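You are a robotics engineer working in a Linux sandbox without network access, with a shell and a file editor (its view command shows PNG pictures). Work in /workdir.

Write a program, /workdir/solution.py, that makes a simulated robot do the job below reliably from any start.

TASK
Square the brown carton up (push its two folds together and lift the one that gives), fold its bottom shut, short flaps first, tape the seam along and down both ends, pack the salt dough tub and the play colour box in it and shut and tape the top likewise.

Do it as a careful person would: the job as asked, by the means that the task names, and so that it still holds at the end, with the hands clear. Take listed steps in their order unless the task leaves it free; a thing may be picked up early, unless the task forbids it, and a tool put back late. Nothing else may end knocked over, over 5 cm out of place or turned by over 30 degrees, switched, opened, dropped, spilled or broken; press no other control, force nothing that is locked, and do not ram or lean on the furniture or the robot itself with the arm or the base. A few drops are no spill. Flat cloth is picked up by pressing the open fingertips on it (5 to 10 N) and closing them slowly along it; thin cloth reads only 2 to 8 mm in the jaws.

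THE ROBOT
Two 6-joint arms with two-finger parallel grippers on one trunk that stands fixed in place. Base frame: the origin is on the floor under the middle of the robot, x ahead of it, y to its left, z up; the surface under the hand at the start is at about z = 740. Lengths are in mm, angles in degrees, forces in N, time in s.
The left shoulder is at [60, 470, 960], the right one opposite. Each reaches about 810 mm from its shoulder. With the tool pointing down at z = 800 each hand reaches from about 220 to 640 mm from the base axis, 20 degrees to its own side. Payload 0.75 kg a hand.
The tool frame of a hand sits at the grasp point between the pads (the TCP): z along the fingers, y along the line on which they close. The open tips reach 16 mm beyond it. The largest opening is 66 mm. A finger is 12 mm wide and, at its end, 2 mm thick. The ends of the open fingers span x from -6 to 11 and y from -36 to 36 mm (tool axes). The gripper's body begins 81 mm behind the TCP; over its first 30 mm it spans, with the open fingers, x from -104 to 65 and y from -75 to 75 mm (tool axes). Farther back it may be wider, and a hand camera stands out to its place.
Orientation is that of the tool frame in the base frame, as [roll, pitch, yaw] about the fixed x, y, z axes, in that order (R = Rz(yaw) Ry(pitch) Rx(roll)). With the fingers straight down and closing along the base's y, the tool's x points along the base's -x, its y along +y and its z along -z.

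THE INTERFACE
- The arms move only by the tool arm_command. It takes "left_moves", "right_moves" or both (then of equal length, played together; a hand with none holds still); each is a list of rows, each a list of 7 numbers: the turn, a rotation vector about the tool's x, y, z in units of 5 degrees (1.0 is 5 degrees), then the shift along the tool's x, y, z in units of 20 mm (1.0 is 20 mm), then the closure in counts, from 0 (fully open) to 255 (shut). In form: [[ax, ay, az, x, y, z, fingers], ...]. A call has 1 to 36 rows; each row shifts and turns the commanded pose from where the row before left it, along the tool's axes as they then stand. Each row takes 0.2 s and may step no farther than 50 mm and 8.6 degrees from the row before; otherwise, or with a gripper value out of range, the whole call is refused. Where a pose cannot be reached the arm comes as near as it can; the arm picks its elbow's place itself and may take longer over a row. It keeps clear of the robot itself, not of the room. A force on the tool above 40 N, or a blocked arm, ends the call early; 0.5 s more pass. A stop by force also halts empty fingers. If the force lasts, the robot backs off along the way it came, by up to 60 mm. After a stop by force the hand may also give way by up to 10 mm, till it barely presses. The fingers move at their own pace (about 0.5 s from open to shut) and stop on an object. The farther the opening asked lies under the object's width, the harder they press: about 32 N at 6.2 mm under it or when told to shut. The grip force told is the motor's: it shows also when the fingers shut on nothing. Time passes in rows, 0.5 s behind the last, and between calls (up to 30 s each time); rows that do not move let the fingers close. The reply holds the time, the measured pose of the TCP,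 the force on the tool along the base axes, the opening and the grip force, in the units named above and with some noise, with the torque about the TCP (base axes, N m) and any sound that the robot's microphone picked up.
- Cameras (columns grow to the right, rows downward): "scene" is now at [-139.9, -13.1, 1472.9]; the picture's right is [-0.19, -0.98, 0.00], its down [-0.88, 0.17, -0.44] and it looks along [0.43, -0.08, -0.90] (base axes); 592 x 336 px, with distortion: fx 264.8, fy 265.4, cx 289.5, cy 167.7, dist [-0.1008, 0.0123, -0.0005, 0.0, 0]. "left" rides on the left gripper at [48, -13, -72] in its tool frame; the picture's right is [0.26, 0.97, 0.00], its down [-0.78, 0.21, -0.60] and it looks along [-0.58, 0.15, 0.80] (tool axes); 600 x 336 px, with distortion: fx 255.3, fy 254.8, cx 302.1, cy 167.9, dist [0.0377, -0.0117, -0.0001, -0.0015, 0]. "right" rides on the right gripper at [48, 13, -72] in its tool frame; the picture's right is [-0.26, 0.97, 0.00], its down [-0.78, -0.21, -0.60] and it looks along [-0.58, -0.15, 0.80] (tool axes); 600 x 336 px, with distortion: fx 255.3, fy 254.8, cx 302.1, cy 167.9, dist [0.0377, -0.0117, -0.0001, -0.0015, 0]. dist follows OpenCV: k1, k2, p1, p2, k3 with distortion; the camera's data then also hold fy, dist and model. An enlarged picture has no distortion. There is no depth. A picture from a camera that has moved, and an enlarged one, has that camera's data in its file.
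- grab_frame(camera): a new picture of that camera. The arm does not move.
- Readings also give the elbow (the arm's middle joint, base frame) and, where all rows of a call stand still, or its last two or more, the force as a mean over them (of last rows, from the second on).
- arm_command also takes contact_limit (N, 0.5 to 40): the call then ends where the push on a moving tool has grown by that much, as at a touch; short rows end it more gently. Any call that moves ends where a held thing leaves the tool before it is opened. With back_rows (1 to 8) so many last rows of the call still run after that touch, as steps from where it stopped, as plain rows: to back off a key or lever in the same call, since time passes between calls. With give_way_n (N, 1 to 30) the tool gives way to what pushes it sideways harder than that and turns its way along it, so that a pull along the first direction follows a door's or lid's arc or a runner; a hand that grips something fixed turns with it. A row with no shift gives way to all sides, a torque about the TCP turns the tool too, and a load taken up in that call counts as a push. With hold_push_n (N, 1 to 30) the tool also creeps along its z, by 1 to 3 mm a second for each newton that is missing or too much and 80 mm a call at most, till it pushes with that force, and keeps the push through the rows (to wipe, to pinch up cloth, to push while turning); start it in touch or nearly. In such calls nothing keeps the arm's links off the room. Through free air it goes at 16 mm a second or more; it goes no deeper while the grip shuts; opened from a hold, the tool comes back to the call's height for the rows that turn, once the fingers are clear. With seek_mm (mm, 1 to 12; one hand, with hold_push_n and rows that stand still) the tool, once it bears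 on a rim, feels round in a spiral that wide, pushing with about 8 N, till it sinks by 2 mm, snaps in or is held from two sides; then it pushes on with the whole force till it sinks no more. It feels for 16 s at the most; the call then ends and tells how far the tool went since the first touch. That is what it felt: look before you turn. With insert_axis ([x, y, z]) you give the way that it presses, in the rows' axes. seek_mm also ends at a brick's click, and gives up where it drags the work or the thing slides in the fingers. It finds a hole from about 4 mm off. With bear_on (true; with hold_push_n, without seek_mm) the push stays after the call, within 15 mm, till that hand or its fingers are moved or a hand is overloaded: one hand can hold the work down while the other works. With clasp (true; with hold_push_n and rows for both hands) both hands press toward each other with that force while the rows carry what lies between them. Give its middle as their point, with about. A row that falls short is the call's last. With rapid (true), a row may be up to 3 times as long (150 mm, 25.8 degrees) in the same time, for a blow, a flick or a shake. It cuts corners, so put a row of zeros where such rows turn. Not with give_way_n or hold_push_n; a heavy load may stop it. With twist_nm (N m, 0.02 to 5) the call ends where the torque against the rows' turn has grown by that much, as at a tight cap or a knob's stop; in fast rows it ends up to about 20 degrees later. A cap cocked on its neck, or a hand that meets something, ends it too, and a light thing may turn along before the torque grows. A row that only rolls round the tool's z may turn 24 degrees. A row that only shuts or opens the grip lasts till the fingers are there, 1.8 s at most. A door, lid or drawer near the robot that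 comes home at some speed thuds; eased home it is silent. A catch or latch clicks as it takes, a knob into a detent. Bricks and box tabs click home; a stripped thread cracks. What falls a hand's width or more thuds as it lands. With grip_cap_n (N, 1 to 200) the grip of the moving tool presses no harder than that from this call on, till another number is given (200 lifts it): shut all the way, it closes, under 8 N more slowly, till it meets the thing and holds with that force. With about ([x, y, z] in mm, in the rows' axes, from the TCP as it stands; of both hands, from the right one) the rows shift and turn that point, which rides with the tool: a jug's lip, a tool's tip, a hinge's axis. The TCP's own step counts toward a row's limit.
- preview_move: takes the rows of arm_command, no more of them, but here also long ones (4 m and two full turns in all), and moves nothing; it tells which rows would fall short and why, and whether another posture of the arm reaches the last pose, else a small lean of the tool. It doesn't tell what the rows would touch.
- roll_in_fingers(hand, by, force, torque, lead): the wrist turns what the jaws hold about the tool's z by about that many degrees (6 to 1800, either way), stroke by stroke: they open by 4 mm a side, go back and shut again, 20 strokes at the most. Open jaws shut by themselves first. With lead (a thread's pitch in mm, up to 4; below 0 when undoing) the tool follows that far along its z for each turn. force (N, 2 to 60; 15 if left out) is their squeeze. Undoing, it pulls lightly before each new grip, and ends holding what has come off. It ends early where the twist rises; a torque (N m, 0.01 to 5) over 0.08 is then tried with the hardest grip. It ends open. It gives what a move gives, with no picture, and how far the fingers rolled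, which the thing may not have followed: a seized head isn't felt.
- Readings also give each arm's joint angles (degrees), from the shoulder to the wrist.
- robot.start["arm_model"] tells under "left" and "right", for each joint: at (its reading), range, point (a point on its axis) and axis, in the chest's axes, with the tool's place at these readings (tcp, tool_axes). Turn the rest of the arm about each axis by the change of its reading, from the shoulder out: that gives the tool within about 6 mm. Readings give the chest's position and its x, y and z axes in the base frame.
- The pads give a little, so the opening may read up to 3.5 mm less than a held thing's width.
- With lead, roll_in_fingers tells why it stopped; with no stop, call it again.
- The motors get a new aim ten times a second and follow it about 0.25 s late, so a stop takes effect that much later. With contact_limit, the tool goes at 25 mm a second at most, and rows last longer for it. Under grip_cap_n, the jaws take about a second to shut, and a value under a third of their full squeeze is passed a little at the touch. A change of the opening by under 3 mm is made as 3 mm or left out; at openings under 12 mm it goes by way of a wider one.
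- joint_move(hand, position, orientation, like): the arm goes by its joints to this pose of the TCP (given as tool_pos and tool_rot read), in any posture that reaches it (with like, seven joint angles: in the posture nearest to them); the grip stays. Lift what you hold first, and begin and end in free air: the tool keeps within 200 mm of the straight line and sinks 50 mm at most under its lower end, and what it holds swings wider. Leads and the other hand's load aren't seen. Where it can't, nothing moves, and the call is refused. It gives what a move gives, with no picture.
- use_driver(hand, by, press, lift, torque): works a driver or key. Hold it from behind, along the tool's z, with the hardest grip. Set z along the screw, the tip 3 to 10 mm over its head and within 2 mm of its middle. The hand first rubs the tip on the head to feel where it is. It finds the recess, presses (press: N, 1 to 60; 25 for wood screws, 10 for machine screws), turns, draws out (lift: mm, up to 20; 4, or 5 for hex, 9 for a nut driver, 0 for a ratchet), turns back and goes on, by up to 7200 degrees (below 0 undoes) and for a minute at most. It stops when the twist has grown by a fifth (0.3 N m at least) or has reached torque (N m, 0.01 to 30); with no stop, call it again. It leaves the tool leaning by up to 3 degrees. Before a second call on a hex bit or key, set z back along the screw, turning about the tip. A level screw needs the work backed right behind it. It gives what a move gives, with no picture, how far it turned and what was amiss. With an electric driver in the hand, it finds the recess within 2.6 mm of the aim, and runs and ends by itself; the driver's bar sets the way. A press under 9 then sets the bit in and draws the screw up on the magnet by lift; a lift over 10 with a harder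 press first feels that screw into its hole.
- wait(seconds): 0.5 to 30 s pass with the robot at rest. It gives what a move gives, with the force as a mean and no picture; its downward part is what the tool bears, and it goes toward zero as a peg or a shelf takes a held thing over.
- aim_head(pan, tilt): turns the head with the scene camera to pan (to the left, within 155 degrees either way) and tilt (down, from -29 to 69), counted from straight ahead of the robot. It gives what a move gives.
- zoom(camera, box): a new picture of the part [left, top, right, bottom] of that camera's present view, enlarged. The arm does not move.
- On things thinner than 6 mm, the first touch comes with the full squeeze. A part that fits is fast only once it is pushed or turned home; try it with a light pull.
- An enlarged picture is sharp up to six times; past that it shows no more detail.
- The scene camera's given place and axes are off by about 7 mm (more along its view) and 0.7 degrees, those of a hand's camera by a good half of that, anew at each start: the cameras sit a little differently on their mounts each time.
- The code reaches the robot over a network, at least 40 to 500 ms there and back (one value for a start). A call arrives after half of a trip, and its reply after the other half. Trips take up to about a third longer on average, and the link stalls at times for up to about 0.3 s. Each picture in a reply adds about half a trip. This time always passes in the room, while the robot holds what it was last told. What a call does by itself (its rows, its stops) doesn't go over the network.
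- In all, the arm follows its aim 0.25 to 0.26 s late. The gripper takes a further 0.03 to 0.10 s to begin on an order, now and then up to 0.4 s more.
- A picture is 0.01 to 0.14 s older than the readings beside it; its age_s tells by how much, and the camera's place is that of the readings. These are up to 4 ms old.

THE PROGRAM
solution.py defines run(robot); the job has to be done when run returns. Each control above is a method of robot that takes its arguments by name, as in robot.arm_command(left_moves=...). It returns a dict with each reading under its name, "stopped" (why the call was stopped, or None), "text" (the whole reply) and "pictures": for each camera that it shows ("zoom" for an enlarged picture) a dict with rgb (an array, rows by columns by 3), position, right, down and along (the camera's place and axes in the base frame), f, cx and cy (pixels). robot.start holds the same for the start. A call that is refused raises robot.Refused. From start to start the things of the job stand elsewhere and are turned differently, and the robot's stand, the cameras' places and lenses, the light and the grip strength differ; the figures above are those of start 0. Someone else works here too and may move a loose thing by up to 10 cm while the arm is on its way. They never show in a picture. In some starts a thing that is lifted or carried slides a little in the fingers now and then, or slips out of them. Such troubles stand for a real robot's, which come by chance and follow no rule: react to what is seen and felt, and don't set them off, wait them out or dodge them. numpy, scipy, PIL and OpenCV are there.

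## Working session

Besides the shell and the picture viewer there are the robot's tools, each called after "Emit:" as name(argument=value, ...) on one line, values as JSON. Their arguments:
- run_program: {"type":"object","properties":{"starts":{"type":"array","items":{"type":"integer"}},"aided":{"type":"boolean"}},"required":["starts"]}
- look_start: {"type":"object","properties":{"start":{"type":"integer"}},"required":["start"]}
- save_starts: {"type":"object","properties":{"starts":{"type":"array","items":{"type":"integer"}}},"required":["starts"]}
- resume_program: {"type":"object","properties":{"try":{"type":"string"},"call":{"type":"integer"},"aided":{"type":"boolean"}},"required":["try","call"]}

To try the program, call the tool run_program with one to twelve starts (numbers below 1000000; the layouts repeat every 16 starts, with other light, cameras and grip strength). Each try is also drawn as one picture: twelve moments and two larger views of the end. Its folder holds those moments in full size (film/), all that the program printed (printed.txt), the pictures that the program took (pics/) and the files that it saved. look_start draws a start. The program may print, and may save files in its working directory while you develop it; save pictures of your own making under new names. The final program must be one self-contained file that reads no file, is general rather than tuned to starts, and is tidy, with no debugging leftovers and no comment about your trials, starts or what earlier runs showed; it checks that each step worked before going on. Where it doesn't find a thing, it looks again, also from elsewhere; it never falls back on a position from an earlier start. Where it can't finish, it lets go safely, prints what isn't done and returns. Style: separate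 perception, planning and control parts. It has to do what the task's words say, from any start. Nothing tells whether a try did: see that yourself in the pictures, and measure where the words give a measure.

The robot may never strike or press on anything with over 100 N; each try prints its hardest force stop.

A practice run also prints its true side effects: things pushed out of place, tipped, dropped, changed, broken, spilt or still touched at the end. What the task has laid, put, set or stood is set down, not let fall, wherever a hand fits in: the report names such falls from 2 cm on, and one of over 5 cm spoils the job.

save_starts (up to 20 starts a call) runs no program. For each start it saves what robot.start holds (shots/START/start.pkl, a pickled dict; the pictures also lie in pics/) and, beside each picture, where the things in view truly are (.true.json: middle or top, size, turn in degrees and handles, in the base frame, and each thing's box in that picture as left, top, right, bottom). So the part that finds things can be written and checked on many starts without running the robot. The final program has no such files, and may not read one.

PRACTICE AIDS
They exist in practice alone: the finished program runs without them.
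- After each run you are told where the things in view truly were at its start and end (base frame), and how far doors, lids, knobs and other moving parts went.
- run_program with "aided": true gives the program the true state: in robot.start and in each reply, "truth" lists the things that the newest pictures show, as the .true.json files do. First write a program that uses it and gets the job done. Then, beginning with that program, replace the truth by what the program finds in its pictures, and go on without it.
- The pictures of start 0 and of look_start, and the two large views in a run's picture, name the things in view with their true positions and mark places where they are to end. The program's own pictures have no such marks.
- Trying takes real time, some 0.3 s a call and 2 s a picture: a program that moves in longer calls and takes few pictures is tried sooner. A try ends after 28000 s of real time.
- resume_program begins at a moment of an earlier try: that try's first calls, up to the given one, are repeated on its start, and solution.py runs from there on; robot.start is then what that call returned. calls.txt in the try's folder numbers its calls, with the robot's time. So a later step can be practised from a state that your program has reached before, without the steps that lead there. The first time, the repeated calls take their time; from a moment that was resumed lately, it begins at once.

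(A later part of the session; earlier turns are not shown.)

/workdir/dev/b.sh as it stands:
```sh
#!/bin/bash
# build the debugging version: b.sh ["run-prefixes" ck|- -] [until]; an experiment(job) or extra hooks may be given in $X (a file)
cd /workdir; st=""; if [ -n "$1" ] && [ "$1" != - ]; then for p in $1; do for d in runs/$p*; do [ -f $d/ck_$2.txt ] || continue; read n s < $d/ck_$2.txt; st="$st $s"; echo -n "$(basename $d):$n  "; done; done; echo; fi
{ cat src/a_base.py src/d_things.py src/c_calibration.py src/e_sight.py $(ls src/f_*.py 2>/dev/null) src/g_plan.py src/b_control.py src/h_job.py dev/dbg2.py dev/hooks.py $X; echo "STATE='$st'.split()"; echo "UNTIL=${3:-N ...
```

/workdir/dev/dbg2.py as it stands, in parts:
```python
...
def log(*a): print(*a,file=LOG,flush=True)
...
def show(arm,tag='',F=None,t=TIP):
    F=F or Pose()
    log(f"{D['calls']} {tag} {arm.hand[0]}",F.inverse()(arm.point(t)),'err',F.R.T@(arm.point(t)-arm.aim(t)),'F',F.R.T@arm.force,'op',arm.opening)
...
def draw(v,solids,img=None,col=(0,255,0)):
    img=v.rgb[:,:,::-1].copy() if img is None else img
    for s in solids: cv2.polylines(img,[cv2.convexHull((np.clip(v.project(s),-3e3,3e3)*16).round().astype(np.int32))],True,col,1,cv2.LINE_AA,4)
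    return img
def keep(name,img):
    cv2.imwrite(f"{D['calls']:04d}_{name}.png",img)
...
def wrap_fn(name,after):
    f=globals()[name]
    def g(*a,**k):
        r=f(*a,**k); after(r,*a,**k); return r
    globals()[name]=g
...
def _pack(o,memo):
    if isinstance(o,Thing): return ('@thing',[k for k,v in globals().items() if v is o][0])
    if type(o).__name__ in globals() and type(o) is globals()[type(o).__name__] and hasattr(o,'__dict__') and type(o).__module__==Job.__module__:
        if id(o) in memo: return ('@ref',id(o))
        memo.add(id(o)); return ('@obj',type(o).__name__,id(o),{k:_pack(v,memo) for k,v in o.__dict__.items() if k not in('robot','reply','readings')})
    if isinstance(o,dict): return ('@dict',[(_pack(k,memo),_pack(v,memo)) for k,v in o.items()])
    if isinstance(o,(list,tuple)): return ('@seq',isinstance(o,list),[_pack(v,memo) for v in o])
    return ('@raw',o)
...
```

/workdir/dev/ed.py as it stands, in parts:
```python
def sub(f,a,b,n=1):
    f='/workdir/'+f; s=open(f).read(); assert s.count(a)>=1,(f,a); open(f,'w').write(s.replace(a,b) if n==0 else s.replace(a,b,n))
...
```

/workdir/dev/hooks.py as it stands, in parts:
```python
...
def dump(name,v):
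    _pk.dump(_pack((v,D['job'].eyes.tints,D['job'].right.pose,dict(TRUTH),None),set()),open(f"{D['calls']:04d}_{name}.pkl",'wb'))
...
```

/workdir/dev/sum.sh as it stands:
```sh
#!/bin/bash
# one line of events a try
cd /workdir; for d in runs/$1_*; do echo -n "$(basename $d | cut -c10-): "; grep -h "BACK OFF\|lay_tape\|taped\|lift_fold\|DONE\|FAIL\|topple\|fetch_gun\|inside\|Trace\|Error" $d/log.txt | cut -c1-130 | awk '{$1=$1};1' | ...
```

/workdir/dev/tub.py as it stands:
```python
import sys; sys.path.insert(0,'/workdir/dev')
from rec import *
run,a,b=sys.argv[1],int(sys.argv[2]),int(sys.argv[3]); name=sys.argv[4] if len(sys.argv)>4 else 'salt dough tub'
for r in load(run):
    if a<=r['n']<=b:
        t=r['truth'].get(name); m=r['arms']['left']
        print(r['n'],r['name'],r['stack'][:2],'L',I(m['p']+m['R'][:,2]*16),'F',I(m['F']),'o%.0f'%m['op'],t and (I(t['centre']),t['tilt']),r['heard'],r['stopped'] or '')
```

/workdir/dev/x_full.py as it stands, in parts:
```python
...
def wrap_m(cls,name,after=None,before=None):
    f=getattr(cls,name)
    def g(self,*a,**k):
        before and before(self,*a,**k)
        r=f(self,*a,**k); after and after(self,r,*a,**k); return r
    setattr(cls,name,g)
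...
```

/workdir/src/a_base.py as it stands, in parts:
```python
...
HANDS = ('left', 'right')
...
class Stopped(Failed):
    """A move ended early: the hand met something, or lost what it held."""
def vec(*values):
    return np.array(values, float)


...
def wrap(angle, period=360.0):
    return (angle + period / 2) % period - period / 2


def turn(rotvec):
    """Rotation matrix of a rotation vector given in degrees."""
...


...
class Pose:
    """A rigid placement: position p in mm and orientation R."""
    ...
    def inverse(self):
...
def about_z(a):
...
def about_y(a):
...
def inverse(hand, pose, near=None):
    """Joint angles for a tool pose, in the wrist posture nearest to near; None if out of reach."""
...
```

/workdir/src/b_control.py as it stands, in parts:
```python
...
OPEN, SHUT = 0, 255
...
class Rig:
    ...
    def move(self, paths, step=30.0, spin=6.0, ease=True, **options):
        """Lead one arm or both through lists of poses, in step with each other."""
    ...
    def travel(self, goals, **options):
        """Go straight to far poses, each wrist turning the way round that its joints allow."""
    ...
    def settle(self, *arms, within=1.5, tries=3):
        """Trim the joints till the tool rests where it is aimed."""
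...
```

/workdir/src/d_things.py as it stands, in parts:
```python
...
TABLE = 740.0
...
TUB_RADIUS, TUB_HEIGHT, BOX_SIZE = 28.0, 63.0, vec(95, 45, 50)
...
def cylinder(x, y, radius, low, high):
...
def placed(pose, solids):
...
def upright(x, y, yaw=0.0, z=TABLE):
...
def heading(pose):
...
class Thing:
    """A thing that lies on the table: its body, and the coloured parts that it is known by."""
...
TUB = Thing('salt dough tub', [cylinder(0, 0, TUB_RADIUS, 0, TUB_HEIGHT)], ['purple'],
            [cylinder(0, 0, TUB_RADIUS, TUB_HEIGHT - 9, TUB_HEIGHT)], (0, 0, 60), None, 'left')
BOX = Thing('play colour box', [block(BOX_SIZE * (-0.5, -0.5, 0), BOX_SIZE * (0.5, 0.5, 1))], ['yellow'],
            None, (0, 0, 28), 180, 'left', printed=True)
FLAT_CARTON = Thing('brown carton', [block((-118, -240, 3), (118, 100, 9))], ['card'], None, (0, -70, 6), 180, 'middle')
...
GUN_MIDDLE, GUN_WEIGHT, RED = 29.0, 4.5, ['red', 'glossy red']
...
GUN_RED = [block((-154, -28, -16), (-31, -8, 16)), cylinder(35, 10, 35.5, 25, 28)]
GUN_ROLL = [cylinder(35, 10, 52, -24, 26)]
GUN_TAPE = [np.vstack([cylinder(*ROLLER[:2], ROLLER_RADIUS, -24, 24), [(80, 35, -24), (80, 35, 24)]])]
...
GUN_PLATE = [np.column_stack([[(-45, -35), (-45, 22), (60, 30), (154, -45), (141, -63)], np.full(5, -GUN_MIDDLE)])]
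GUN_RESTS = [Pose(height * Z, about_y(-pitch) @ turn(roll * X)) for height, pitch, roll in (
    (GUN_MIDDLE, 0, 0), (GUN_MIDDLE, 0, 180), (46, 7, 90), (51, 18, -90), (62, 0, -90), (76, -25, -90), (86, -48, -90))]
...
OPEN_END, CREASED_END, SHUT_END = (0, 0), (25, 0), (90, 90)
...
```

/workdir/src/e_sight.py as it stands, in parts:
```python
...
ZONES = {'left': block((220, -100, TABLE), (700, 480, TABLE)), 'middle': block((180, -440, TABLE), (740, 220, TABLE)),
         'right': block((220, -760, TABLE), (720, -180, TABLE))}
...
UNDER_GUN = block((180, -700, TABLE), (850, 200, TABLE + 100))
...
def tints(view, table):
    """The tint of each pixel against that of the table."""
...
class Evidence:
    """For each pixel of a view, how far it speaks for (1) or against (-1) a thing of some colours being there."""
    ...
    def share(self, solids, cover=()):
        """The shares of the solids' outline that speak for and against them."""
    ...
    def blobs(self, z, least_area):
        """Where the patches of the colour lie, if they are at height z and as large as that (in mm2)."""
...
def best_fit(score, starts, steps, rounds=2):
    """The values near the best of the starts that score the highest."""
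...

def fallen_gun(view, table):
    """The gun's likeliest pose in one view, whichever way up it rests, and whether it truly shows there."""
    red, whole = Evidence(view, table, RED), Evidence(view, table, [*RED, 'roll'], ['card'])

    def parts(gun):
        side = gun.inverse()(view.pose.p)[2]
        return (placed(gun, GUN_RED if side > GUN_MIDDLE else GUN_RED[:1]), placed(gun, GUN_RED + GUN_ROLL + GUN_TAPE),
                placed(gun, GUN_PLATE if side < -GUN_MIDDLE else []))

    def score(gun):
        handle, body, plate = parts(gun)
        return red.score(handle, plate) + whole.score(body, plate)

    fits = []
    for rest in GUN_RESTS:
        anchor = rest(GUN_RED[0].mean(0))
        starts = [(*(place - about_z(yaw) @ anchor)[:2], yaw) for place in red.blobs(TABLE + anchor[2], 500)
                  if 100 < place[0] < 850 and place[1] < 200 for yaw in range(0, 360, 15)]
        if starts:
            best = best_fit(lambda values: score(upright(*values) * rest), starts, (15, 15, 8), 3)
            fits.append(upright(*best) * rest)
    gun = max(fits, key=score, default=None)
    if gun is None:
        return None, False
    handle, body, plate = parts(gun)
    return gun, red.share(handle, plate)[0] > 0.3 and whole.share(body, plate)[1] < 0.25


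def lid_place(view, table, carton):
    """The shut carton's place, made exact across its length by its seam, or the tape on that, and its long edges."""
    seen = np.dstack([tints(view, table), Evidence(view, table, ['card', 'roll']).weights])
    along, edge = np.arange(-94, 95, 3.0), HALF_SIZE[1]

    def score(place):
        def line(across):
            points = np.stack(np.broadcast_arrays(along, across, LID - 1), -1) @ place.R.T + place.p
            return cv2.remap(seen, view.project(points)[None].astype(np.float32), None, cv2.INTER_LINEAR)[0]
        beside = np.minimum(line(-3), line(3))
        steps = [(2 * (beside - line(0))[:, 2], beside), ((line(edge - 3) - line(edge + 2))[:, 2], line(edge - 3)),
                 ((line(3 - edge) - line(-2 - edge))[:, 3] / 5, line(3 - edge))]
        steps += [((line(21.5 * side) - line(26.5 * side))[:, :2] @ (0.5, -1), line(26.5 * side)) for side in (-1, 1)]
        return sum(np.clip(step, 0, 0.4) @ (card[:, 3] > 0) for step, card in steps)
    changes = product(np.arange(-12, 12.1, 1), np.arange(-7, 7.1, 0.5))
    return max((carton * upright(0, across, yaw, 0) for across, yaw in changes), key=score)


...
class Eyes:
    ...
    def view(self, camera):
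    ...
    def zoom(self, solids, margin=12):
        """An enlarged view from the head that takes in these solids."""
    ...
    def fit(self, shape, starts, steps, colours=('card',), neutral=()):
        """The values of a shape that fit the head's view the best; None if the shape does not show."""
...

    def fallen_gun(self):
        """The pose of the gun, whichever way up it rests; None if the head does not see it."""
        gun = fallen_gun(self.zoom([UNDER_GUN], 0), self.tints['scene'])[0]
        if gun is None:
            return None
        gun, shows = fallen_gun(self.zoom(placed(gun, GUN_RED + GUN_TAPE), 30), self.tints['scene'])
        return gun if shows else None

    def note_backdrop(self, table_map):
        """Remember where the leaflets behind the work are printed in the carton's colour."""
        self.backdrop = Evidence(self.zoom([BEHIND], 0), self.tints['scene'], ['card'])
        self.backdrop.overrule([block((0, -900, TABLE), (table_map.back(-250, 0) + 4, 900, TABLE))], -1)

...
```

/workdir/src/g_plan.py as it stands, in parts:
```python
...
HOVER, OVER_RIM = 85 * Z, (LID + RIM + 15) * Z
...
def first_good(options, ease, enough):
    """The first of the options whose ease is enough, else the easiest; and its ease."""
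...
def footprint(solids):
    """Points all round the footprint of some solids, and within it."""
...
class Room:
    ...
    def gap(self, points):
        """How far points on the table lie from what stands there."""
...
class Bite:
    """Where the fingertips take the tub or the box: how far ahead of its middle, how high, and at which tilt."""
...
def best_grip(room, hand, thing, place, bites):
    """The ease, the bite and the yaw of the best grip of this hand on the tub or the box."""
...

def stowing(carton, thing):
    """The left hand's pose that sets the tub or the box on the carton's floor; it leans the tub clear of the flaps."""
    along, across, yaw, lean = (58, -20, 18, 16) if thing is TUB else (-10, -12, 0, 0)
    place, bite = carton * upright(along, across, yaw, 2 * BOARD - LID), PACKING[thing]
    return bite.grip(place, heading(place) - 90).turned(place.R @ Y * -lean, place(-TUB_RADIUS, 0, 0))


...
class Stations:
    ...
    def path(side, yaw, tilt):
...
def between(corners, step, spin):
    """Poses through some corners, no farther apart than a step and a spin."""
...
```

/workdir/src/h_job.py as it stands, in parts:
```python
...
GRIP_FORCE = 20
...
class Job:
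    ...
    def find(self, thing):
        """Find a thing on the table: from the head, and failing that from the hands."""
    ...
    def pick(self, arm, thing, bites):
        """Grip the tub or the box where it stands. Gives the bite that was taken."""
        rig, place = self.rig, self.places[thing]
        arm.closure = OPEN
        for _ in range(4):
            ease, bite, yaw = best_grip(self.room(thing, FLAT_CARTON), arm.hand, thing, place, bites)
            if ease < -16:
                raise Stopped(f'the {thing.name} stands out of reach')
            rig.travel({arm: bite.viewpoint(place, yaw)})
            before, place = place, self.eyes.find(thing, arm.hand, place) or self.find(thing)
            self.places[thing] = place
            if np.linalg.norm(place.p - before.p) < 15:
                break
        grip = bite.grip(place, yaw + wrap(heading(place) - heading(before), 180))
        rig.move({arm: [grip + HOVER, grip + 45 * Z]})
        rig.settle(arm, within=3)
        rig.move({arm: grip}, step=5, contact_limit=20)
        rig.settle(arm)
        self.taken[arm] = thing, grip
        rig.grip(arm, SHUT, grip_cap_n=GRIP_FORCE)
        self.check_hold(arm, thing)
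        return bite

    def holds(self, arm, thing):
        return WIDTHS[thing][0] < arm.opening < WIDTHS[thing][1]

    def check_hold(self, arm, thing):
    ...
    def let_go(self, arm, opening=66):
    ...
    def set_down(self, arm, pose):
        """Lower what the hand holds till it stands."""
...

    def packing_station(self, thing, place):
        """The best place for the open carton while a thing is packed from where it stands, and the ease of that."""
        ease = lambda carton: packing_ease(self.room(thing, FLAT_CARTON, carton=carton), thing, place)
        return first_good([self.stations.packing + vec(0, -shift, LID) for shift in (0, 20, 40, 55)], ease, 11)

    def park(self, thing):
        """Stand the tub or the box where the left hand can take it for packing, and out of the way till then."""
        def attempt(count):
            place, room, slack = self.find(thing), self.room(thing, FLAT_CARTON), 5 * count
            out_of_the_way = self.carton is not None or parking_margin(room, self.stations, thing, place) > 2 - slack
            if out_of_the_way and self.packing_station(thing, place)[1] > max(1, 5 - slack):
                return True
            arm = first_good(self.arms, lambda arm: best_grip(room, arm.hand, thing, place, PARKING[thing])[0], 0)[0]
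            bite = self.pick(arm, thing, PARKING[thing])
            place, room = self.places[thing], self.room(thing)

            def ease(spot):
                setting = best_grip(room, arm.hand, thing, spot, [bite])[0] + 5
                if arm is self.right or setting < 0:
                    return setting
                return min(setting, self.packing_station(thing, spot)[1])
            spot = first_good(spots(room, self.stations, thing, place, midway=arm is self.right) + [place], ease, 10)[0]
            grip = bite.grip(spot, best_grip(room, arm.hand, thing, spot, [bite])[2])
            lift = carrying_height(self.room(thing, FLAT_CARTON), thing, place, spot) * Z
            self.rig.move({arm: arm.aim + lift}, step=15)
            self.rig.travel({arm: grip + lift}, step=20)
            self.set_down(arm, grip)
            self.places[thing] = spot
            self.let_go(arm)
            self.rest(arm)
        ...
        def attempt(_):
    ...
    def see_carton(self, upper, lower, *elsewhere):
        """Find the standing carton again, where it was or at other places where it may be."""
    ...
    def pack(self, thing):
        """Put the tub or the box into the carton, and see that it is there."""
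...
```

```bash
cd /workdir && grep -H "held thing left" runs/*/log.txt | grep " ! " | cut -c1-90; python3 dev/tub.py 150_start254 470 490 "play colour box" 2>&1 | cut -c1-150 | head -40
```

```text
runs/042_start4/log.txt:   ! arm_command stopped in row 2 (left hand): the held thing left
runs/068_start12/log.txt:   ! arm_command heard: thud, thud, thud stopped in row 9 (right 
runs/075_start6/log.txt:   ! 102 park:1046 stopped in row 5 (left hand): the held thing le
runs/111_start0/log.txt:   ! 561 take_gun:1588 stopped in row 6 (right hand): the held thi
runs/114_start0/log.txt:   ! 663 take_gun:1724 stopped in row 12 (right hand): the held th
runs/114_start1/log.txt:   ! 440 return_gun:1743 heard: thud stopped in row 24 (right hand
runs/126_start5/log.txt:   ! 346 return_gun:1783 stopped in row 11 (right hand): the held 
runs/126_start6/log.txt:   ! 235 take_gun:1757 stopped in row 5 (right hand): the held thi
runs/126_start6/log.txt:   ! 267 roll:1811 heard: thud stopped in row 4 (right hand): the 
runs/136_start13/log.txt:   ! 280 take_gun:1963 stopped in row 12 (right hand): the held t
runs/137_start13/log.txt:   ! 282 show_gun:1974 stopped in row 5 (right hand): the held th
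runs/138_start11/log.txt:   ! 627 take_gun:1964 stopped in row 6 (right hand): the held th
runs/141_start20/log.txt:   ! 519 take_gun:1981 stopped in row 5 (right hand): the held th
runs/142_start104/log.txt:   ! 237 take_gun:2034 stopped in row 6 (right hand): the held t
runs/143_start112/log.txt:   ! 589 return_gun:2062 stopped in row 19 (right hand): the hel
runs/145_start121/log.txt:   ! 85 attempt:1655 stopped in row 6 (left hand): the held thin
runs/148_start208/log.txt:   ! 592 return_gun:2070 stopped in row 6 (right hand): the held
runs/148_start208/log.txt:   ! 621 fetch_gun:1992 stopped in row 14 (right hand): the held
runs/148_start208/log.txt:   ! 637 fetch_gun:1990 stopped in row 5 (right hand): the held 
runs/148_start209/log.txt:   ! 702 show_gun:2058 heard: thud stopped in row 28 (right hand
runs/148_start210/log.txt:   ! 532 take_gun:2043 stopped in row 6 (right hand): the held t
runs/148_start211/log.txt:   ! 322 return_gun:2070 stopped in row 8 (right hand): the held
runs/148_start214/log.txt:   ! 278 show_gun:2054 stopped in row 6 (right hand): the held t
runs/150_start254/log.txt:   ! 465 stow:2315 stopped in row 11 (left hand): the held thing
runs/153_start307/log.txt:   ! 254 take_gun:2047 stopped in row 1 (right hand): the held t
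470 arm_command ['rest:1587', 'back_off:1525'] L 329,343,989 F 4,-3,1 o14 ('308,273,765', 0)  
471 joint_move ['rest:1589', 'back_off:1525'] L 329,342,989 F -3,1,-3 o14 ('308,273,765', 0)  
472 joint_move ['rest:1589', 'back_off:1525'] L 329,342,989 F -1,0,-1 o14 ('308,273,765', 0)  
473 zoom ['see_carton:2276', 'attempt:2330'] L 329,342,989 F -1,0,-1 o14 ('308,273,765', 0)  
474 zoom ['attempt:2331', 'persist:1500'] L 329,342,989 F -1,0,-1 o14 ('308,273,765', 0)  
475 zoom ['find:1569', 'attempt:1640'] L 329,342,989 F -1,0,-1 o14 ('308,273,765', 0)  
476 arm_command ['pick:1601', 'stow:2314'] L 307,263,848 F -4,6,2 o66 ('308,273,765', 0)  
477 grab_frame ['pick:1602', 'stow:2314'] L 307,263,848 F -4,6,2 o66 ('308,273,765', 0)  
478 arm_command ['pick:1607', 'stow:2314'] L 308,291,819 F 1,0,3 o66 ('308,273,765', 0)  
479 arm_command ['pick:1608', 'stow:2314'] L 307,292,774 F 0,0,3 o66 ('308,273,765', 0)  
480 arm_command ['pick:1609', 'stow:2314'] L 308,287,774 F -5,5,2 o66 ('308,273,765', 0)  
481 arm_command ['pick:1609', 'stow:2314'] L 307,290,774 F 3,-5,-5 o66 ('308,273,765', 0)  
482 arm_command ['pick:1611', 'stow:2314'] L 307,290,774 F 5,-5,0 o45 ('308,273,765', 0)  
483 arm_command ['stow:2315', 'attempt:2336'] L 307,290,960 F 0,-1,-7 o45 ('307,274,950', 0)  
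484 zoom ['see_carton:2276', 'stow:2316'] L 307,290,960 F 0,-1,-7 o45 ('307,274,950', 0)  
485 arm_command ['stow:2318', 'attempt:2336'] L 370,-2,966 F -7,13,-4 o44 ('353,-1,956', 1)  
486 arm_command ['stow:2319', 'attempt:2336'] L 368,-1,854 F 1,-1,3 o44 ('352,0,844', 1)  
487 arm_command ['stow:2320', 'attempt:2336'] L 371,1,855 F -5,9,0 o44 ('355,2,845', 1)  
488 arm_command ['stow:2320', 'attempt:2336'] L 372,-1,857 F -4,7,-1 o44 ('356,0,847', 1)  
489 arm_command ['stow:2320', 'attempt:2336'] L 369,-2,856 F 7,-11,-2 o44 ('352,-1,846', 1)  
490 arm_command ['set_down:1629', 'stow:2321'] L 369,-3,793 F 1,0,2 o44 ('353,-2,784', 1)  
```

Emit:
run_program(starts=[307], aided=true)

```text
start 307: the program ran to its end; ended at 950 s after 605 calls; force stops 0; side effects: none; picture: runs/154_start307/film.png
truly, at the start (base frame, mm): brown carton middle [466.0, -113.0, 742.0], turned -77.0 degrees; salt dough tub middle [433.0, 96.0, 771.0], turned 100.0 degrees; brown carton inside top [425.0, -122.0, 813.0], turned -77.0 degrees; play colour box middle [479.0, 200.0, 765.0], turned 19.0 degrees; brown carton left bottom flap middle [381.0, -102.0, 748.0], turned to 0.0 degrees (shut 90.0, open 0.0); brown carton front bottom flap middle [384.0, -132.0, 742.0], turned to 0.0 degrees (shut 90.0, open 0.0); brown carton back bottom flap middle [416.0, -268.0, 751.0], turned to 0.0 degrees (shut 90.0, open 0.0); brown carton left wall middle [459.0, -83.0, 748.0], turned to 2.0 degrees (shut 90.0, open 0.0); noodle die middle [328.0, 350.0, 747.0], turned 90.0 degrees; pin cap middle [423.0, 350.0, 749.0], turned 90.0 degrees; brown carton back wall middle [498.0, -249.0, 751.0], turned to 178.0 degrees (shut 90.0, open 0.0); brown carton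 left top flap middle [537.0, -65.0, 748.0], turned to 0.0 degrees (shut 90.0, open 0.0); press piston middle [528.0, 345.0, 777.0], turned 90.0 degrees; brown carton front top flap middle [547.0, -94.0, 742.0], turned to 0.0 degrees (shut 90.0, open 0.0); brown carton back top flap middle [579.0, -230.0, 751.0], turned to 0.0 degrees (shut 90.0, open 0.0); star die middle [338.0, 440.0, 747.0], turned 90.0 degrees
truly, at the end (base frame, mm): brown carton middle [392.0, -64.0, 790.0], turned -45.0 degrees; noodle die middle [328.0, 350.0, 747.0], turned 90.0 degrees; pin cap middle [423.0, 350.0, 749.0], turned 90.0 degrees; star die middle [338.0, 440.0, 747.0], turned 90.0 degrees; lever knob middle [433.0, 440.0, 757.0], turned 90.0 degrees; red tape gun middle [461.0, -443.0, 769.0], turned -8.0 degrees; brown carton right top flap middle [389.0, -165.0, 834.0], turned to 90.0 degrees (shut 90.0, open 0.0); brown carton back top flap middle [319.0, -144.0, 838.0], turned to 90.2 degrees (shut 90.0, open 0.0); press piston middle [528.0, 345.0, 777.0], turned 90.0 degrees; brown carton right wall middle [415.0, -189.0, 790.0], turned to 87.6 degrees (shut 90.0, open 0.0); brown carton back wall middle [294.0, -169.0, 790.0], turned to 92.4 degrees (shut 90.0, open 0.0); press barrel middle [538.0, 435.0, 775.0], turned 90.0 degrees; brown carton front top flap middle [366.0, -89.0, 838.0], turned to 90.3 degrees (shut 90.0, open 0.0); press stand middle [486.0, 565.0, 837.0], turned -90.0 degrees; brown carton left top flap middle [297.0, -69.0, 834.0], turned to 90.0 degrees (shut 90.0, open 0.0); brown carton left wall middle [271.0, -45.0, 790.0], turned to 87.6 degrees (shut 90.0, open 0.0)
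truly, parts that move: brown carton left bottom flap turns from 90 (shut) to 0 (open) degrees: 0 at the start, -0.9 to 95.1 on the way, 89.7 at the end; brown carton front bottom flap turns from 90 (shut) to 0 (open) degrees: 0 at the start, -2.6 to 90.4 on the way, 90 at the end; brown carton back bottom flap turns from 90 (shut) to 0 (open) degrees: 0 at the start, -11.7 to 90.4 on the way, 90 at the end; brown carton left wall turns from 90 (shut) to 0 (open) degrees: 2 at the start, 2 to 135 on the way, 87.6 at the end; brown carton back wall turns from 90 (shut) to 0 (open) degrees: 178 at the start, 45 to 178 on the way, 92.4 at the end; brown carton left top flap turns from 90 (shut) to 0 (open) degrees: 0 at the start, -1.2 to 92.9 on the way, 90 at the end; brown carton front top flap turns from 90 (shut) to 0 (open) degrees: 0 at the start, -1.7 to 90.3 on the way, 90.3 at the end; brown carton back top flap turns from 90 (shut) to 0 (open) degrees: 0 at the start, -2.1 to 90.3 on the way, 90.2 at the end
```

```bash
cd /workdir && dev/sum.sh 154; python3 dev/tub.py 150_start254 460 468 "play colour box" 2>&1 | cut -c1-150; python3 dev/tub.py 145_start121 80 90 | cut -c1-150;  python3 dev/tub.py 145_start121 80 90 "play colour box"| cut -c1-150
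```

```text
307: 132 LF 2 6.1 -> up;303 LT True;seam 0.367;near 0.495;far 0.548;seam 0.008;in True;in True;584 LT True;seam 0.367;near 0.238;far 0.416;DONE 949.6;

460 arm_command ['pick:1608', 'stow:2314'] L 310,237,774 F 1,0,3 o66 ('310,218,765', 0)  
461 arm_command ['pick:1609', 'stow:2314'] L 307,231,773 F -2,4,1 o66 ('310,218,765', 0)  
462 arm_command ['pick:1609', 'stow:2314'] L 309,233,776 F 1,-2,-5 o66 ('310,218,765', 0)  
463 arm_command ['pick:1609', 'stow:2314'] L 308,236,774 F -2,1,2 o66 ('310,218,765', 0)  
464 arm_command ['pick:1611', 'stow:2314'] L 308,238,774 F -1,-1,4 o44 ('308,218,765', 0)  
465 arm_command ['stow:2315', 'attempt:2336'] L 310,234,921 F 0,2,-2 o0 ('308,273,765', 0)  stopped in row 11 (left hand): the held thing left the too
466 grab_frame ['persist:1498', 'pack:2337'] L 310,234,921 F 0,2,-2 o0 ('308,273,765', 0)  
467 arm_command ['let_go:1624', 'back_off:1523'] L 310,234,921 F -1,0,0 o14 ('308,273,765', 0)  
468 arm_command ['back_off:1524', 'persist:1498'] L 310,224,948 F 0,0,-4 o14 ('308,273,765', 0)  
80 arm_command ['pick:1607', 'attempt:1643'] L 446,34,765 F -12,13,2 o66 ('358,204,771', 0)  
81 arm_command ['pick:1607', 'attempt:1643'] L 449,34,765 F 9,-11,-5 o66 ('358,204,771', 0)  
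82 arm_command ['pick:1607', 'attempt:1643'] L 451,33,773 F 7,-9,-3 o66 ('358,204,771', 0)  
83 arm_command ['pick:1609', 'attempt:1643'] L 452,32,778 F 3,-4,-1 o44 ('358,204,771', 0)  
84 arm_command ['attempt:1654', 'persist:1498'] L 450,34,788 F -1,0,-6 o44 ('358,204,771', 0)  
85 arm_command ['attempt:1655', 'persist:1498'] L 488,111,789 F 0,1,1 o6 ('358,204,771', 0)  stopped in row 6 (left hand): the held thing left the too
86 grab_frame ['persist:1496', 'park:1660'] L 488,111,789 F 0,1,1 o6 ('358,204,771', 0)  
87 arm_command ['let_go:1622', 'back_off:1521'] L 489,110,789 F 4,-4,0 o20 ('358,204,771', 0)  
88 arm_command ['back_off:1522', 'persist:1496'] L 488,111,821 F 1,-1,-5 o20 ('358,204,771', 0)  
89 arm_command ['rest:1584', 'back_off:1523'] L 489,110,903 F -1,0,-4 o20 ('358,204,771', 0)  
90 arm_command ['rest:1585', 'back_off:1523'] L 330,341,991 F 7,-4,2 o20 ('358,204,771', 0)  
80 arm_command ['pick:1607', 'attempt:1643'] L 446,34,765 F -12,13,2 o66 ('456,36,765', 0)  
81 arm_command ['pick:1607', 'attempt:1643'] L 449,34,765 F 9,-11,-5 o66 ('456,36,765', 0)  
82 arm_command ['pick:1607', 'attempt:1643'] L 451,33,773 F 7,-9,-3 o66 ('456,36,765', 0)  
83 arm_command ['pick:1609', 'attempt:1643'] L 452,32,778 F 3,-4,-1 o44 ('459,33,765', 0)  
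84 arm_command ['attempt:1654', 'persist:1498'] L 450,34,788 F -1,0,-6 o44 ('457,35,776', 1)  
85 arm_command ['attempt:1655', 'persist:1498'] L 488,111,789 F 0,1,1 o6 ('471,68,765', 0)  stopped in row 6 (left hand): the held thing left the tool
86 grab_frame ['persist:1496', 'park:1660'] L 488,111,789 F 0,1,1 o6 ('471,68,765', 0)  
87 arm_command ['let_go:1622', 'back_off:1521'] L 489,110,789 F 4,-4,0 o20 ('471,68,765', 0)  
88 arm_command ['back_off:1522', 'persist:1496'] L 488,111,821 F 1,-1,-5 o20 ('471,68,765', 0)  
89 arm_command ['rest:1584', 'back_off:1523'] L 489,110,903 F -1,0,-4 o20 ('471,68,765', 0)  
90 arm_command ['rest:1585', 'back_off:1523'] L 330,341,991 F 7,-4,2 o20 ('471,68,765', 0)  
```

```bash
cd /workdir && python3 - <<'E'
import cv2,numpy as np
a=[cv2.imread(f'runs/153_start307/{n}.png') for n in ('0474_tub','0440_tub','0458_tub','0472_tub')]
a=[cv2.resize(i,(592,336)) for i in a]
cv2.imwrite('view/m.png',np.vstack([np.hstack(a[:2]),np.hstack(a[2:])]))
E
```

```text
(no output)
```

View /workdir/view/m.png

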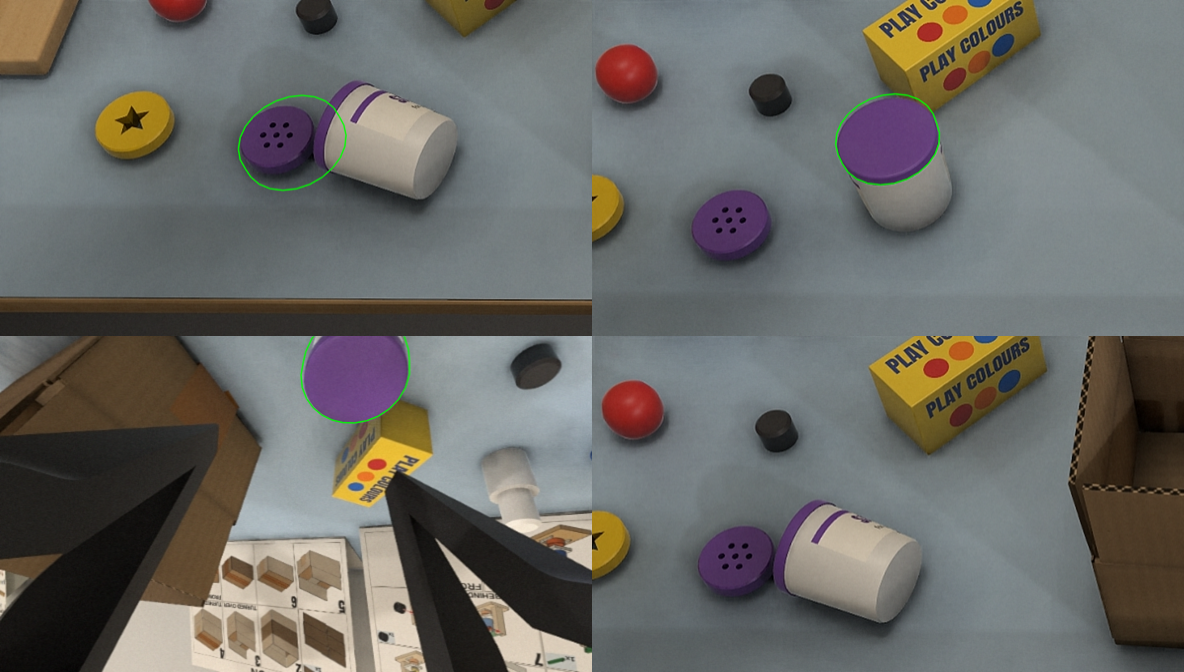

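```bash
cd /workdir && python3 - <<'E'
import sys; sys.path.insert(0,'dev')
from ed import *
sub('src/d_things.py','''BOX = Thing('play''','''TUB_WALL = [cylinder(0, 0, TUB_RADIUS - 2, 0, TUB_HEIGHT - 9)]
TUB_RESTS = [Pose(), Pose((TUB_RADIUS - 1) * Z, about_y(90))]
BOX = Thing('play''')
between('src/e_sight.py','def fallen_gun(view, table):','def lid_place(','''def best_rest(score, rests, mark, patches):
    """The best pose of a thing on the table in any of its rests; patches(z) tells where its point mark may lie."""
    fits = []
    for rest in rests:
        anchor = rest(mark)
        starts = [(*(place - about_z(yaw) @ anchor)[:2], yaw)
                  for place in patches(TABLE + anchor[2]) if 100 < place[0] < 850 for yaw in range(0, 360, 15)]
        if starts:
            best = best_fit(lambda values: score(upright(*values) * rest), starts, (15, 15, 8), 3)
            fits.append(upright(*best) * rest)
    return max(fits, key=score, default=None)


def fallen_gun(view, table):
    """The gun's likeliest pose in one view, whichever way up it rests, and whether it truly shows there."""
    red, whole = Evidence(view, table, RED), Evidence(view, table, [*RED, 'roll'], ['card'])

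    def parts(gun):
        side = gun.inverse()(view.pose.p)[2]
        return (placed(gun, GUN_RED if side > GUN_MIDDLE else GUN_RED[:1]), placed(gun, GUN_RED + GUN_ROLL + GUN_TAPE),
                placed(gun, GUN_PLATE if side < -GUN_MIDDLE else []))

    def score(gun):
        handle, body, plate = parts(gun)
        return red.score(handle, plate) + whole.score(body, plate)

    gun = best_rest(score, GUN_RESTS, GUN_RED[0].mean(0), lambda z: [p for p in red.blobs(z, 500) if p[1] < 200])
    if gun is None:
        return None, False
    handle, body, plate = parts(gun)
    return gun, red.share(handle, plate)[0] > 0.3 and whole.share(body, plate)[1] < 0.25


def fallen_tub(view, table):
    """The tub's likeliest pose in one view, standing or on its side, and whether it truly shows there."""
    purple, white = Evidence(view, table, TUB.colours), Evidence(view, table, ['grey'], ['card'])

    def parts(tub):
        lid, wall = placed(tub, TUB.marks), placed(tub, TUB_WALL)
        lid_ahead = tub.inverse()(view.pose.p)[2] > TUB_HEIGHT - 9
        return (lid, [] if lid_ahead else wall), (wall, lid if lid_ahead else [])

    def score(tub):
        lid, wall = parts(tub)
        return 2 * purple.score(*lid) + white.score(*wall)

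    tub = best_rest(score, TUB_RESTS, TUB.anchor, lambda z: purple.blobs(z, 100))
    if tub is None:
        return None, False
    lid, wall = parts(tub)
    return tub, purple.share(*lid)[0] > 0.4 and white.share(*wall)[0] > 0.45


''')
between('src/e_sight.py','    def fallen_gun(self):','    def note_backdrop(','''    def fallen(self, fit, zone, solids):
        """The pose that a fit gives a thing of these solids, whichever way up it rests; None if it does not show."""
        pose = fit(self.zoom([zone], 0), self.tints['scene'])[0]
        if pose is None:
            return None
        pose, shows = fit(self.zoom(placed(pose, solids), 30), self.tints['scene'])
        return pose if shows else None

    def fallen_gun(self):
        return self.fallen(fallen_gun, UNDER_GUN, GUN_RED + GUN_TAPE)

    def lying_tub(self):
        """The tub's pose if it is seen lying on its side; else None."""
        tub = self.fallen(fallen_tub, ZONES['left'], TUB.body)
        return tub if tub is not None and tub.R[2, 2] < 0.5 else None

''')
sub('src/g_plan.py','def stowing(carton, thing):','''def righting(room, tub):
    """The ease of standing the lying tub up, the hand for it, and that hand's poses before and after the turn."""
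    standing = upright(*tub(0, 0, TUB_HEIGHT / 2)[:2])

    def plan(hand, tilt):
        bite = Bite(8 * np.sign(tilt), 28, tilt)
        grip = tub * bite.grip(Pose(), 180 * (tilt < 0))
        ease, _, yaw = best_grip(room, hand, TUB, standing, [bite])
        return min(ease, room.ease(hand, [grip, grip + HOVER])), hand, grip, bite.grip(standing, yaw)
    return first_good((plan(*choice) for choice in product(HANDS, (45, -45, 60, -60, 30, -30))), min_ease, 12)[0]


def stowing(carton, thing):'''.replace('min_ease','lambda plan: plan[0]').replace('''    return first_good((plan(*choice) for choice in product(HANDS, (45, -45, 60, -60, 30, -30))), lambda plan: plan[0], 12)[0]''','''    plans = (plan(hand, tilt) for hand in HANDS for tilt in (45, -45, 60, -60, 30, -30))
    return first_good(plans, lambda plan: plan[0], 12)[0]'''))
between('src/h_job.py','''        grip = bite.grip(place, yaw + wrap(''','    def holds(','''        self.seize(arm, thing, bite.grip(place, yaw + wrap(heading(place) - heading(before), 180)))
        return bite

    def seize(self, arm, thing, grip):
        """Lower the open hand round the tub or the box, and shut it."""
        rig = self.rig
        rig.move({arm: [grip + HOVER, grip + 45 * Z]})
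        rig.settle(arm, within=3)
        rig.move({arm: grip}, step=5, contact_limit=20)
        rig.settle(arm)
        self.taken[arm] = thing, grip
        rig.grip(arm, SHUT, grip_cap_n=GRIP_FORCE)
        self.check_hold(arm, thing)

''')
sub('src/h_job.py','''    def packing_station(self''','''    def stand_tub(self, tub):
        """Take the tub that lies on its side, and stand it up where it is."""
        ease, hand, grip, standing = righting(self.room(TUB, FLAT_CARTON), tub)
        if ease < -16:
            raise Stopped('the tub lies out of reach')
        arm, lift = self.rig.arms[hand], 1.5 * HOVER
        arm.closure = OPEN
        self.rig.travel({arm: grip + lift})
        self.seize(arm, TUB, grip)
        self.rig.move({arm: grip + lift}, step=15)
        self.rig.travel({arm: standing + lift}, step=20)
        self.taken[arm] = TUB, standing
        self.set_down(arm, standing)
        self.let_go(arm)
        self.rest(arm)

    def packing_station(self''')
sub('src/h_job.py','''        def attempt(count):
            place, room, slack = self.find(thing)''','''        def attempt(count):
            lying = self.eyes.lying_tub() if thing is TUB else None
            if lying is not None:
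                return self.stand_tub(lying)
            place, room, slack = self.find(thing)''')
E
cat >> dev/x_full.py <<'E'
def tubstr():
    t=TRUTH['salt dough tub']; return f"true {vec(*t['centre'])} tilt {t['tilt']:.0f} yaw {t['yaw']:.0f}"
def _ft(r,view,table):
    g=r[0]; keep('ftub',draw(view,placed(g,TUB.marks+TUB_WALL) if g else [])); _pk.dump(_pack((view,table,dict(TRUTH)),set()),open(f"{D['calls']:04d}_ftub.pkl",'wb'))
    log('  ',D['calls'],'ftub',g and (g(0,0,31.5).round(),round(heading(g*Pose(R=about_y(-90)))) if g.R[2,2]<.5 else 'up'),r[1],tubstr())
wrap_fn('fallen_tub',_ft)
wrap_fn('righting',lambda r,*a:log('   righting',round(r[0]),r[1],round(np.degrees(np.arccos(-r[2].R[2,2])))))
wrap_m(Job,'stand_tub',after=lambda self,r,g:log('  ',D['calls'],'stand_tub',tubstr()))
E
cat > dev/x_lay.py <<'E'
def experiment(job):
    rig,arm=job.rig,job.left
    rng=np.random.default_rng(int(job.stamp*10)+SEED)
    for k in range(4):
        job.see_carton(OPEN_END,SHUT_END); job.park(TUB); place=job.find(TUB); log('before',tubstr())
        room=job.room(TUB,FLAT_CARTON)
        for _ in range(300):
            tilt=rng.choice([45,-45,30,-30,60,-60]); bite=Bite(8*np.sign(tilt),28,tilt)
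            lie=upright(*(place.p[:2]+rng.uniform(-70,70,2)),rng.uniform(0,360))*Pose(-31*X)*TUB_RESTS[1]
            g=lie*bite.grip(Pose(),180*(tilt<0))
            if room.gap(footprint(placed(lie,TUB.body))).min()>3 and lie.p[0]>room.edge+50 and room.ease('left',[g,g+HOVER])>0 and best_grip(room,'left',TUB,place,[bite])[0]>0: break
        else: log('no spot'); return
        job.pick(arm,TUB,[bite]); rig.move({arm:arm.aim+130*Z},step=15); rig.travel({arm:g+130*Z},step=20); job.set_down(arm,g); job.let_go(arm); job.rest(arm)
        log('== laid',lie(0,0,31.5),round(heading(lie*Pose(R=about_y(-90)))))
    job.pack(TUB)
SEED=0
E
X="dev/x_full.py dev/x_lay.py" dev/b.sh "150_start264 150_start254 154_start307 149_start235" 9; ls runs | grep "^149\|^150"
```

```text
150_start264:359  150_start254:405  154_start307:375  149_start235:391  
149_start231
149_start233
149_start234
149_start235
149_start236
149_start237
149_start239
149_start240
149_start243
149_start244
150_start245
150_start246
150_start248
150_start249
150_start250
150_start253
150_start254
150_start257
150_start258
150_start261
150_start262
150_start264
```

Emit:
resume_program(try="150_start264", call=359, aided=true)

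```text
start 264: the program ran to its end; ended at 889 s after 173 calls; force stops 0; side effects: none; picture: runs/155_start264/film.png
truly, at the start (base frame, mm): brown carton middle [483.0, -60.0, 742.0], turned -67.0 degrees; salt dough tub middle [392.0, 213.0, 771.0], turned 165.0 degrees; brown carton inside top [444.0, -77.0, 813.0], turned -67.0 degrees; play colour box middle [493.0, 262.0, 765.0], turned 35.0 degrees; noodle die middle [378.0, 350.0, 747.0], turned 90.0 degrees; brown carton left bottom flap middle [397.0, -63.0, 748.0], turned to 0.0 degrees (shut 90.0, open 0.0); pin cap middle [473.0, 350.0, 749.0], turned 90.0 degrees; brown carton front bottom flap middle [405.0, -93.0, 742.0], turned to 0.0 degrees (shut 90.0, open 0.0); press piston middle [578.0, 345.0, 777.0], turned 90.0 degrees; star die middle [388.0, 440.0, 747.0], turned 90.0 degrees; brown carton left wall middle [471.0, -33.0, 748.0], turned to 2.0 degrees (shut 90.0, open 0.0); lever knob middle [483.0, 440.0, 757.0], turned 90.0 degrees; brown carton left top flap middle [545.0, -2.0, 748.0], turned to 0.0 degrees (shut 90.0, open 0.0); brown carton back bottom flap middle [459.0, -222.0, 751.0], turned to 0.0 degrees (shut 90.0, open 0.0); press barrel middle [588.0, 435.0, 775.0], turned 90.0 degrees; brown carton front top flap middle [560.0, -28.0, 742.0], turned to 0.0 degrees (shut 90.0, open 0.0)
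truly, at the end (base frame, mm): brown carton middle [421.0, -90.0, 790.0], turned -87.0 degrees; salt dough tub middle [325.0, 220.0, 771.0], turned -74.0 degrees; play colour box middle [493.0, 262.0, 765.0], turned 35.0 degrees; brown carton right top flap middle [355.0, -198.0, 870.0], turned to 0.8 degrees (shut 90.0, open 0.0); noodle die middle [378.0, 350.0, 747.0], turned 90.0 degrees; star die middle [388.0, 440.0, 747.0], turned 90.0 degrees; brown carton right wall middle [355.0, -198.0, 790.0], turned to 88.0 degrees (shut 90.0, open 0.0); pin cap middle [473.0, 350.0, 749.0], turned 90.0 degrees; lever knob middle [483.0, 440.0, 757.0], turned 90.0 degrees; red tape gun middle [520.0, -430.0, 769.0], turned -5.0 degrees; brown carton back top flap middle [279.0, -102.0, 874.0], turned to 1.3 degrees (shut 90.0, open 0.0); press piston middle [578.0, 345.0, 777.0], turned 90.0 degrees; brown carton front top flap middle [421.0, -90.0, 874.0], turned to -0.2 degrees (shut 90.0, open 0.0); brown carton right bottom flap middle [352.0, -163.0, 746.0], turned to 89.8 degrees (shut 90.0, open 0.0); press barrel middle [588.0, 435.0, 775.0], turned 90.0 degrees; brown carton left top flap middle [344.0, 6.0, 870.0], turned to -1.0 degrees (shut 90.0, open 0.0)
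truly, parts that move: brown carton left bottom flap turns from 90 (shut) to 0 (open) degrees: 0 at the start, 0 to 89.8 on the way, 89.8 at the end; brown carton front bottom flap turns from 90 (shut) to 0 (open) degrees: 0 at the start, 0 to 90.2 on the way, 90.2 at the end; brown carton left wall turns from 90 (shut) to 0 (open) degrees: 2 at the start, 2 to 88 on the way, 88 at the end; brown carton left top flap turns from 90 (shut) to 0 (open) degrees: 0 at the start, -1 to 0 on the way, -1 at the end; brown carton back bottom flap turns from 90 (shut) to 0 (open) degrees: 0 at the start, 0 to 0 on the way, 0 at the end; brown carton front top flap turns from 90 (shut) to 0 (open) degrees: 0 at the start, -0.2 to 0 on the way, -0.2 at the end; brown carton right top flap turns from 90 (shut) to 0 (open) degrees: 0.8 at the start, 0.8 to 0.8 on the way, 0.8 at the end; brown carton right wall turns from 90 (shut) to 0 (open) degrees: 88 at the start, 88 to 88 on the way, 88 at the end
```

```bash
cd /workdir && cut -c1-200 runs/155_start264/log.txt | grep -v "fit carton"
```

```text
   361 ftub (array([351., 255., 772.]), 'up') True true [341. 256. 771.] tilt 0 yaw 125
   362 ftub (array([350., 254., 772.]), 'up') True true [341. 256. 771.] tilt 0 yaw 125
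   363 see tub S [349.1 254.    0. ]  err [ 8.1 -2.   0. ]
   364 see tub S [349.  253.9   0. ]  err [ 8.  -2.1  0. ]
before true [341. 256. 771.] tilt 0 yaw 125
   366 see tub H [348.6 256.3   0. ]  err [7.6 0.3 0. ]
== laid [345.3 271.5 767. ] -161
   381 ftub (array([338., 277., 767.]), -159) True true [334. 279. 766.] tilt 87 yaw -71
   382 ftub (array([339., 276., 767.]), -159) True true [334. 279. 766.] tilt 87 yaw -71
   righting 21 left 45
   395 stand_tub true [326. 317. 767.] tilt 87 yaw -171
   396 ftub (array([332., 314., 767.]), -76) True true [326. 317. 767.] tilt 87 yaw -171
   397 ftub (array([332., 314., 767.]), -76) True true [326. 317. 767.] tilt 87 yaw -171
   righting 8 left 45
   411 stand_tub true [325. 318. 771.] tilt 0 yaw -56
   412 ftub (array([335., 318., 772.]), 'up') True true [325. 318. 771.] tilt 0 yaw -56
   413 ftub (array([334., 318., 772.]), 'up') True true [325. 318. 771.] tilt 0 yaw -56
   414 see tub S [334.  316.6   0. ]  err [ 9.  -1.4  0. ]
   415 see tub S [333.9 316.9   0. ]  err [ 8.9 -1.1  0. ]
before true [325. 318. 771.] tilt 0 yaw -56
   417 see tub H [332.3 319.1   0. ]  err [7.3 1.1 0. ]
== laid [339.1 263.9 767. ] 108
   430 ftub (array([334., 265., 767.]), 107) True true [328. 267. 766.] tilt 87 yaw 14
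   431 ftub (array([335., 266., 767.]), 107) True true [328. 267. 766.] tilt 87 yaw 14
   righting 1 left 30
   445 stand_tub true [330. 268. 771.] tilt 0 yaw -75
   446 ftub (array([339., 268., 772.]), 'up') True true [330. 268. 771.] tilt 0 yaw -75
   447 ftub (array([339., 267., 772.]), 'up') True true [330. 268. 771.] tilt 0 yaw -75
   448 see tub S [338.4 265.8   0. ]  err [ 8.4 -2.2  0. ]
   449 see tub S [338.6 266.4   0. ]  err [ 8.6 -1.6  0. ]
before true [330. 268. 771.] tilt 0 yaw -75
   451 see tub H [337.3 269.2   0. ]  err [7.3 1.2 0. ]
   ! 460 set_down:1688 left hand out of reach, approached as far as the arm can: row 9 (row 9: the arm can't take that pose from this posture; short by 6
== laid [335.2 202.3 767. ] 141
   468 ftub (array([332., 209., 767.]), 138) True true [326. 212. 766.] tilt 87 yaw 49
   469 ftub (array([332., 209., 767.]), 138) True true [326. 212. 766.] tilt 87 yaw 49
   righting -4 left 30
   ! 473 seize:1668 left hand out of reach, approached as far as the arm can: row 2 (row 2: the arm can't take that pose from this posture; short by 3
   474 BACK OFF ('check_hold:1679', ('the salt dough tub is not in the hand',))
   T back [349 -94 790  93]  t90
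   482 ftub (array([332., 209., 767.]), 137) True true [326. 212. 766.] tilt 87 yaw 49
   483 ftub (array([332., 210., 767.]), 139) True true [326. 212. 766.] tilt 87 yaw 49
   righting 5 left 30
   ! 492 stand_tub:1700 left hand out of reach, approached as far as the arm can: row 3 (row 3: the arm can't take that pose from this posture; short by 1
   492 BACK OFF ('stand_tub:1700', ('a hand fell short of its aim',))
   T back [349 -94 790  93]  t90
   ! 494 back_off:1571 left hand out of reach, approached as far as the arm can: row 1 (row 1: the arm can't take that pose from this posture; short by 1
   494 BACK OFF ('back_off:1571', ('a hand fell short of its aim',))
   T back [349 -94 790  93]  t90
   ! 496 back_off:1571 left hand out of reach, approached as far as the arm can: row 1 (row 1: the arm can't take that pose from this posture; short by 1
   496 BACK OFF ('back_off:1571', ('a hand fell short of its aim',))
   T back [349 -94 790  93]  t90
   ! 498 back_off:1571 left hand out of reach, approached as far as the arm can: row 1 (row 1: the arm can't take that pose from this posture; short by 1
   498 BACK OFF ('back_off:1571', ('a hand fell short of its aim',))
   T back [349 -94 790  93]  t90
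   ! 500 back_off:1571 left hand out of reach, approached as far as the arm can: row 1 (row 1: the arm can't take that pose from this posture; short by 1
   500 BACK OFF ('back_off:1571', ('a hand fell short of its aim',))
   T back [349 -94 790  93]  t90
   ! 504 set_down:1688 left hand out of reach, approached as far as the arm can: row 14 (row 14: the arm can't take that pose from this posture; short by
   512 ftub (array([327., 213., 767.]), 134) True true [323. 217. 767.] tilt 87 yaw 47
   513 ftub (array([329., 215., 767.]), 137) True true [323. 217. 767.] tilt 87 yaw 47
   righting -13 left 30
   ! 521 seize:1669 left hand out of reach, approached as far as the arm can: row 1 (row 1: joint 6 at its end (1 is at the shoulder); short by 11.0 m
   531 stand_tub true [325. 220. 771.] tilt 0 yaw -74
CRASH Failed('the salt dough tub cannot be moved out of the way') [('experiment', 2670), ('park', 1740), ('persist', 1558)]
   T crash [349 -94 790  93]  t90
```

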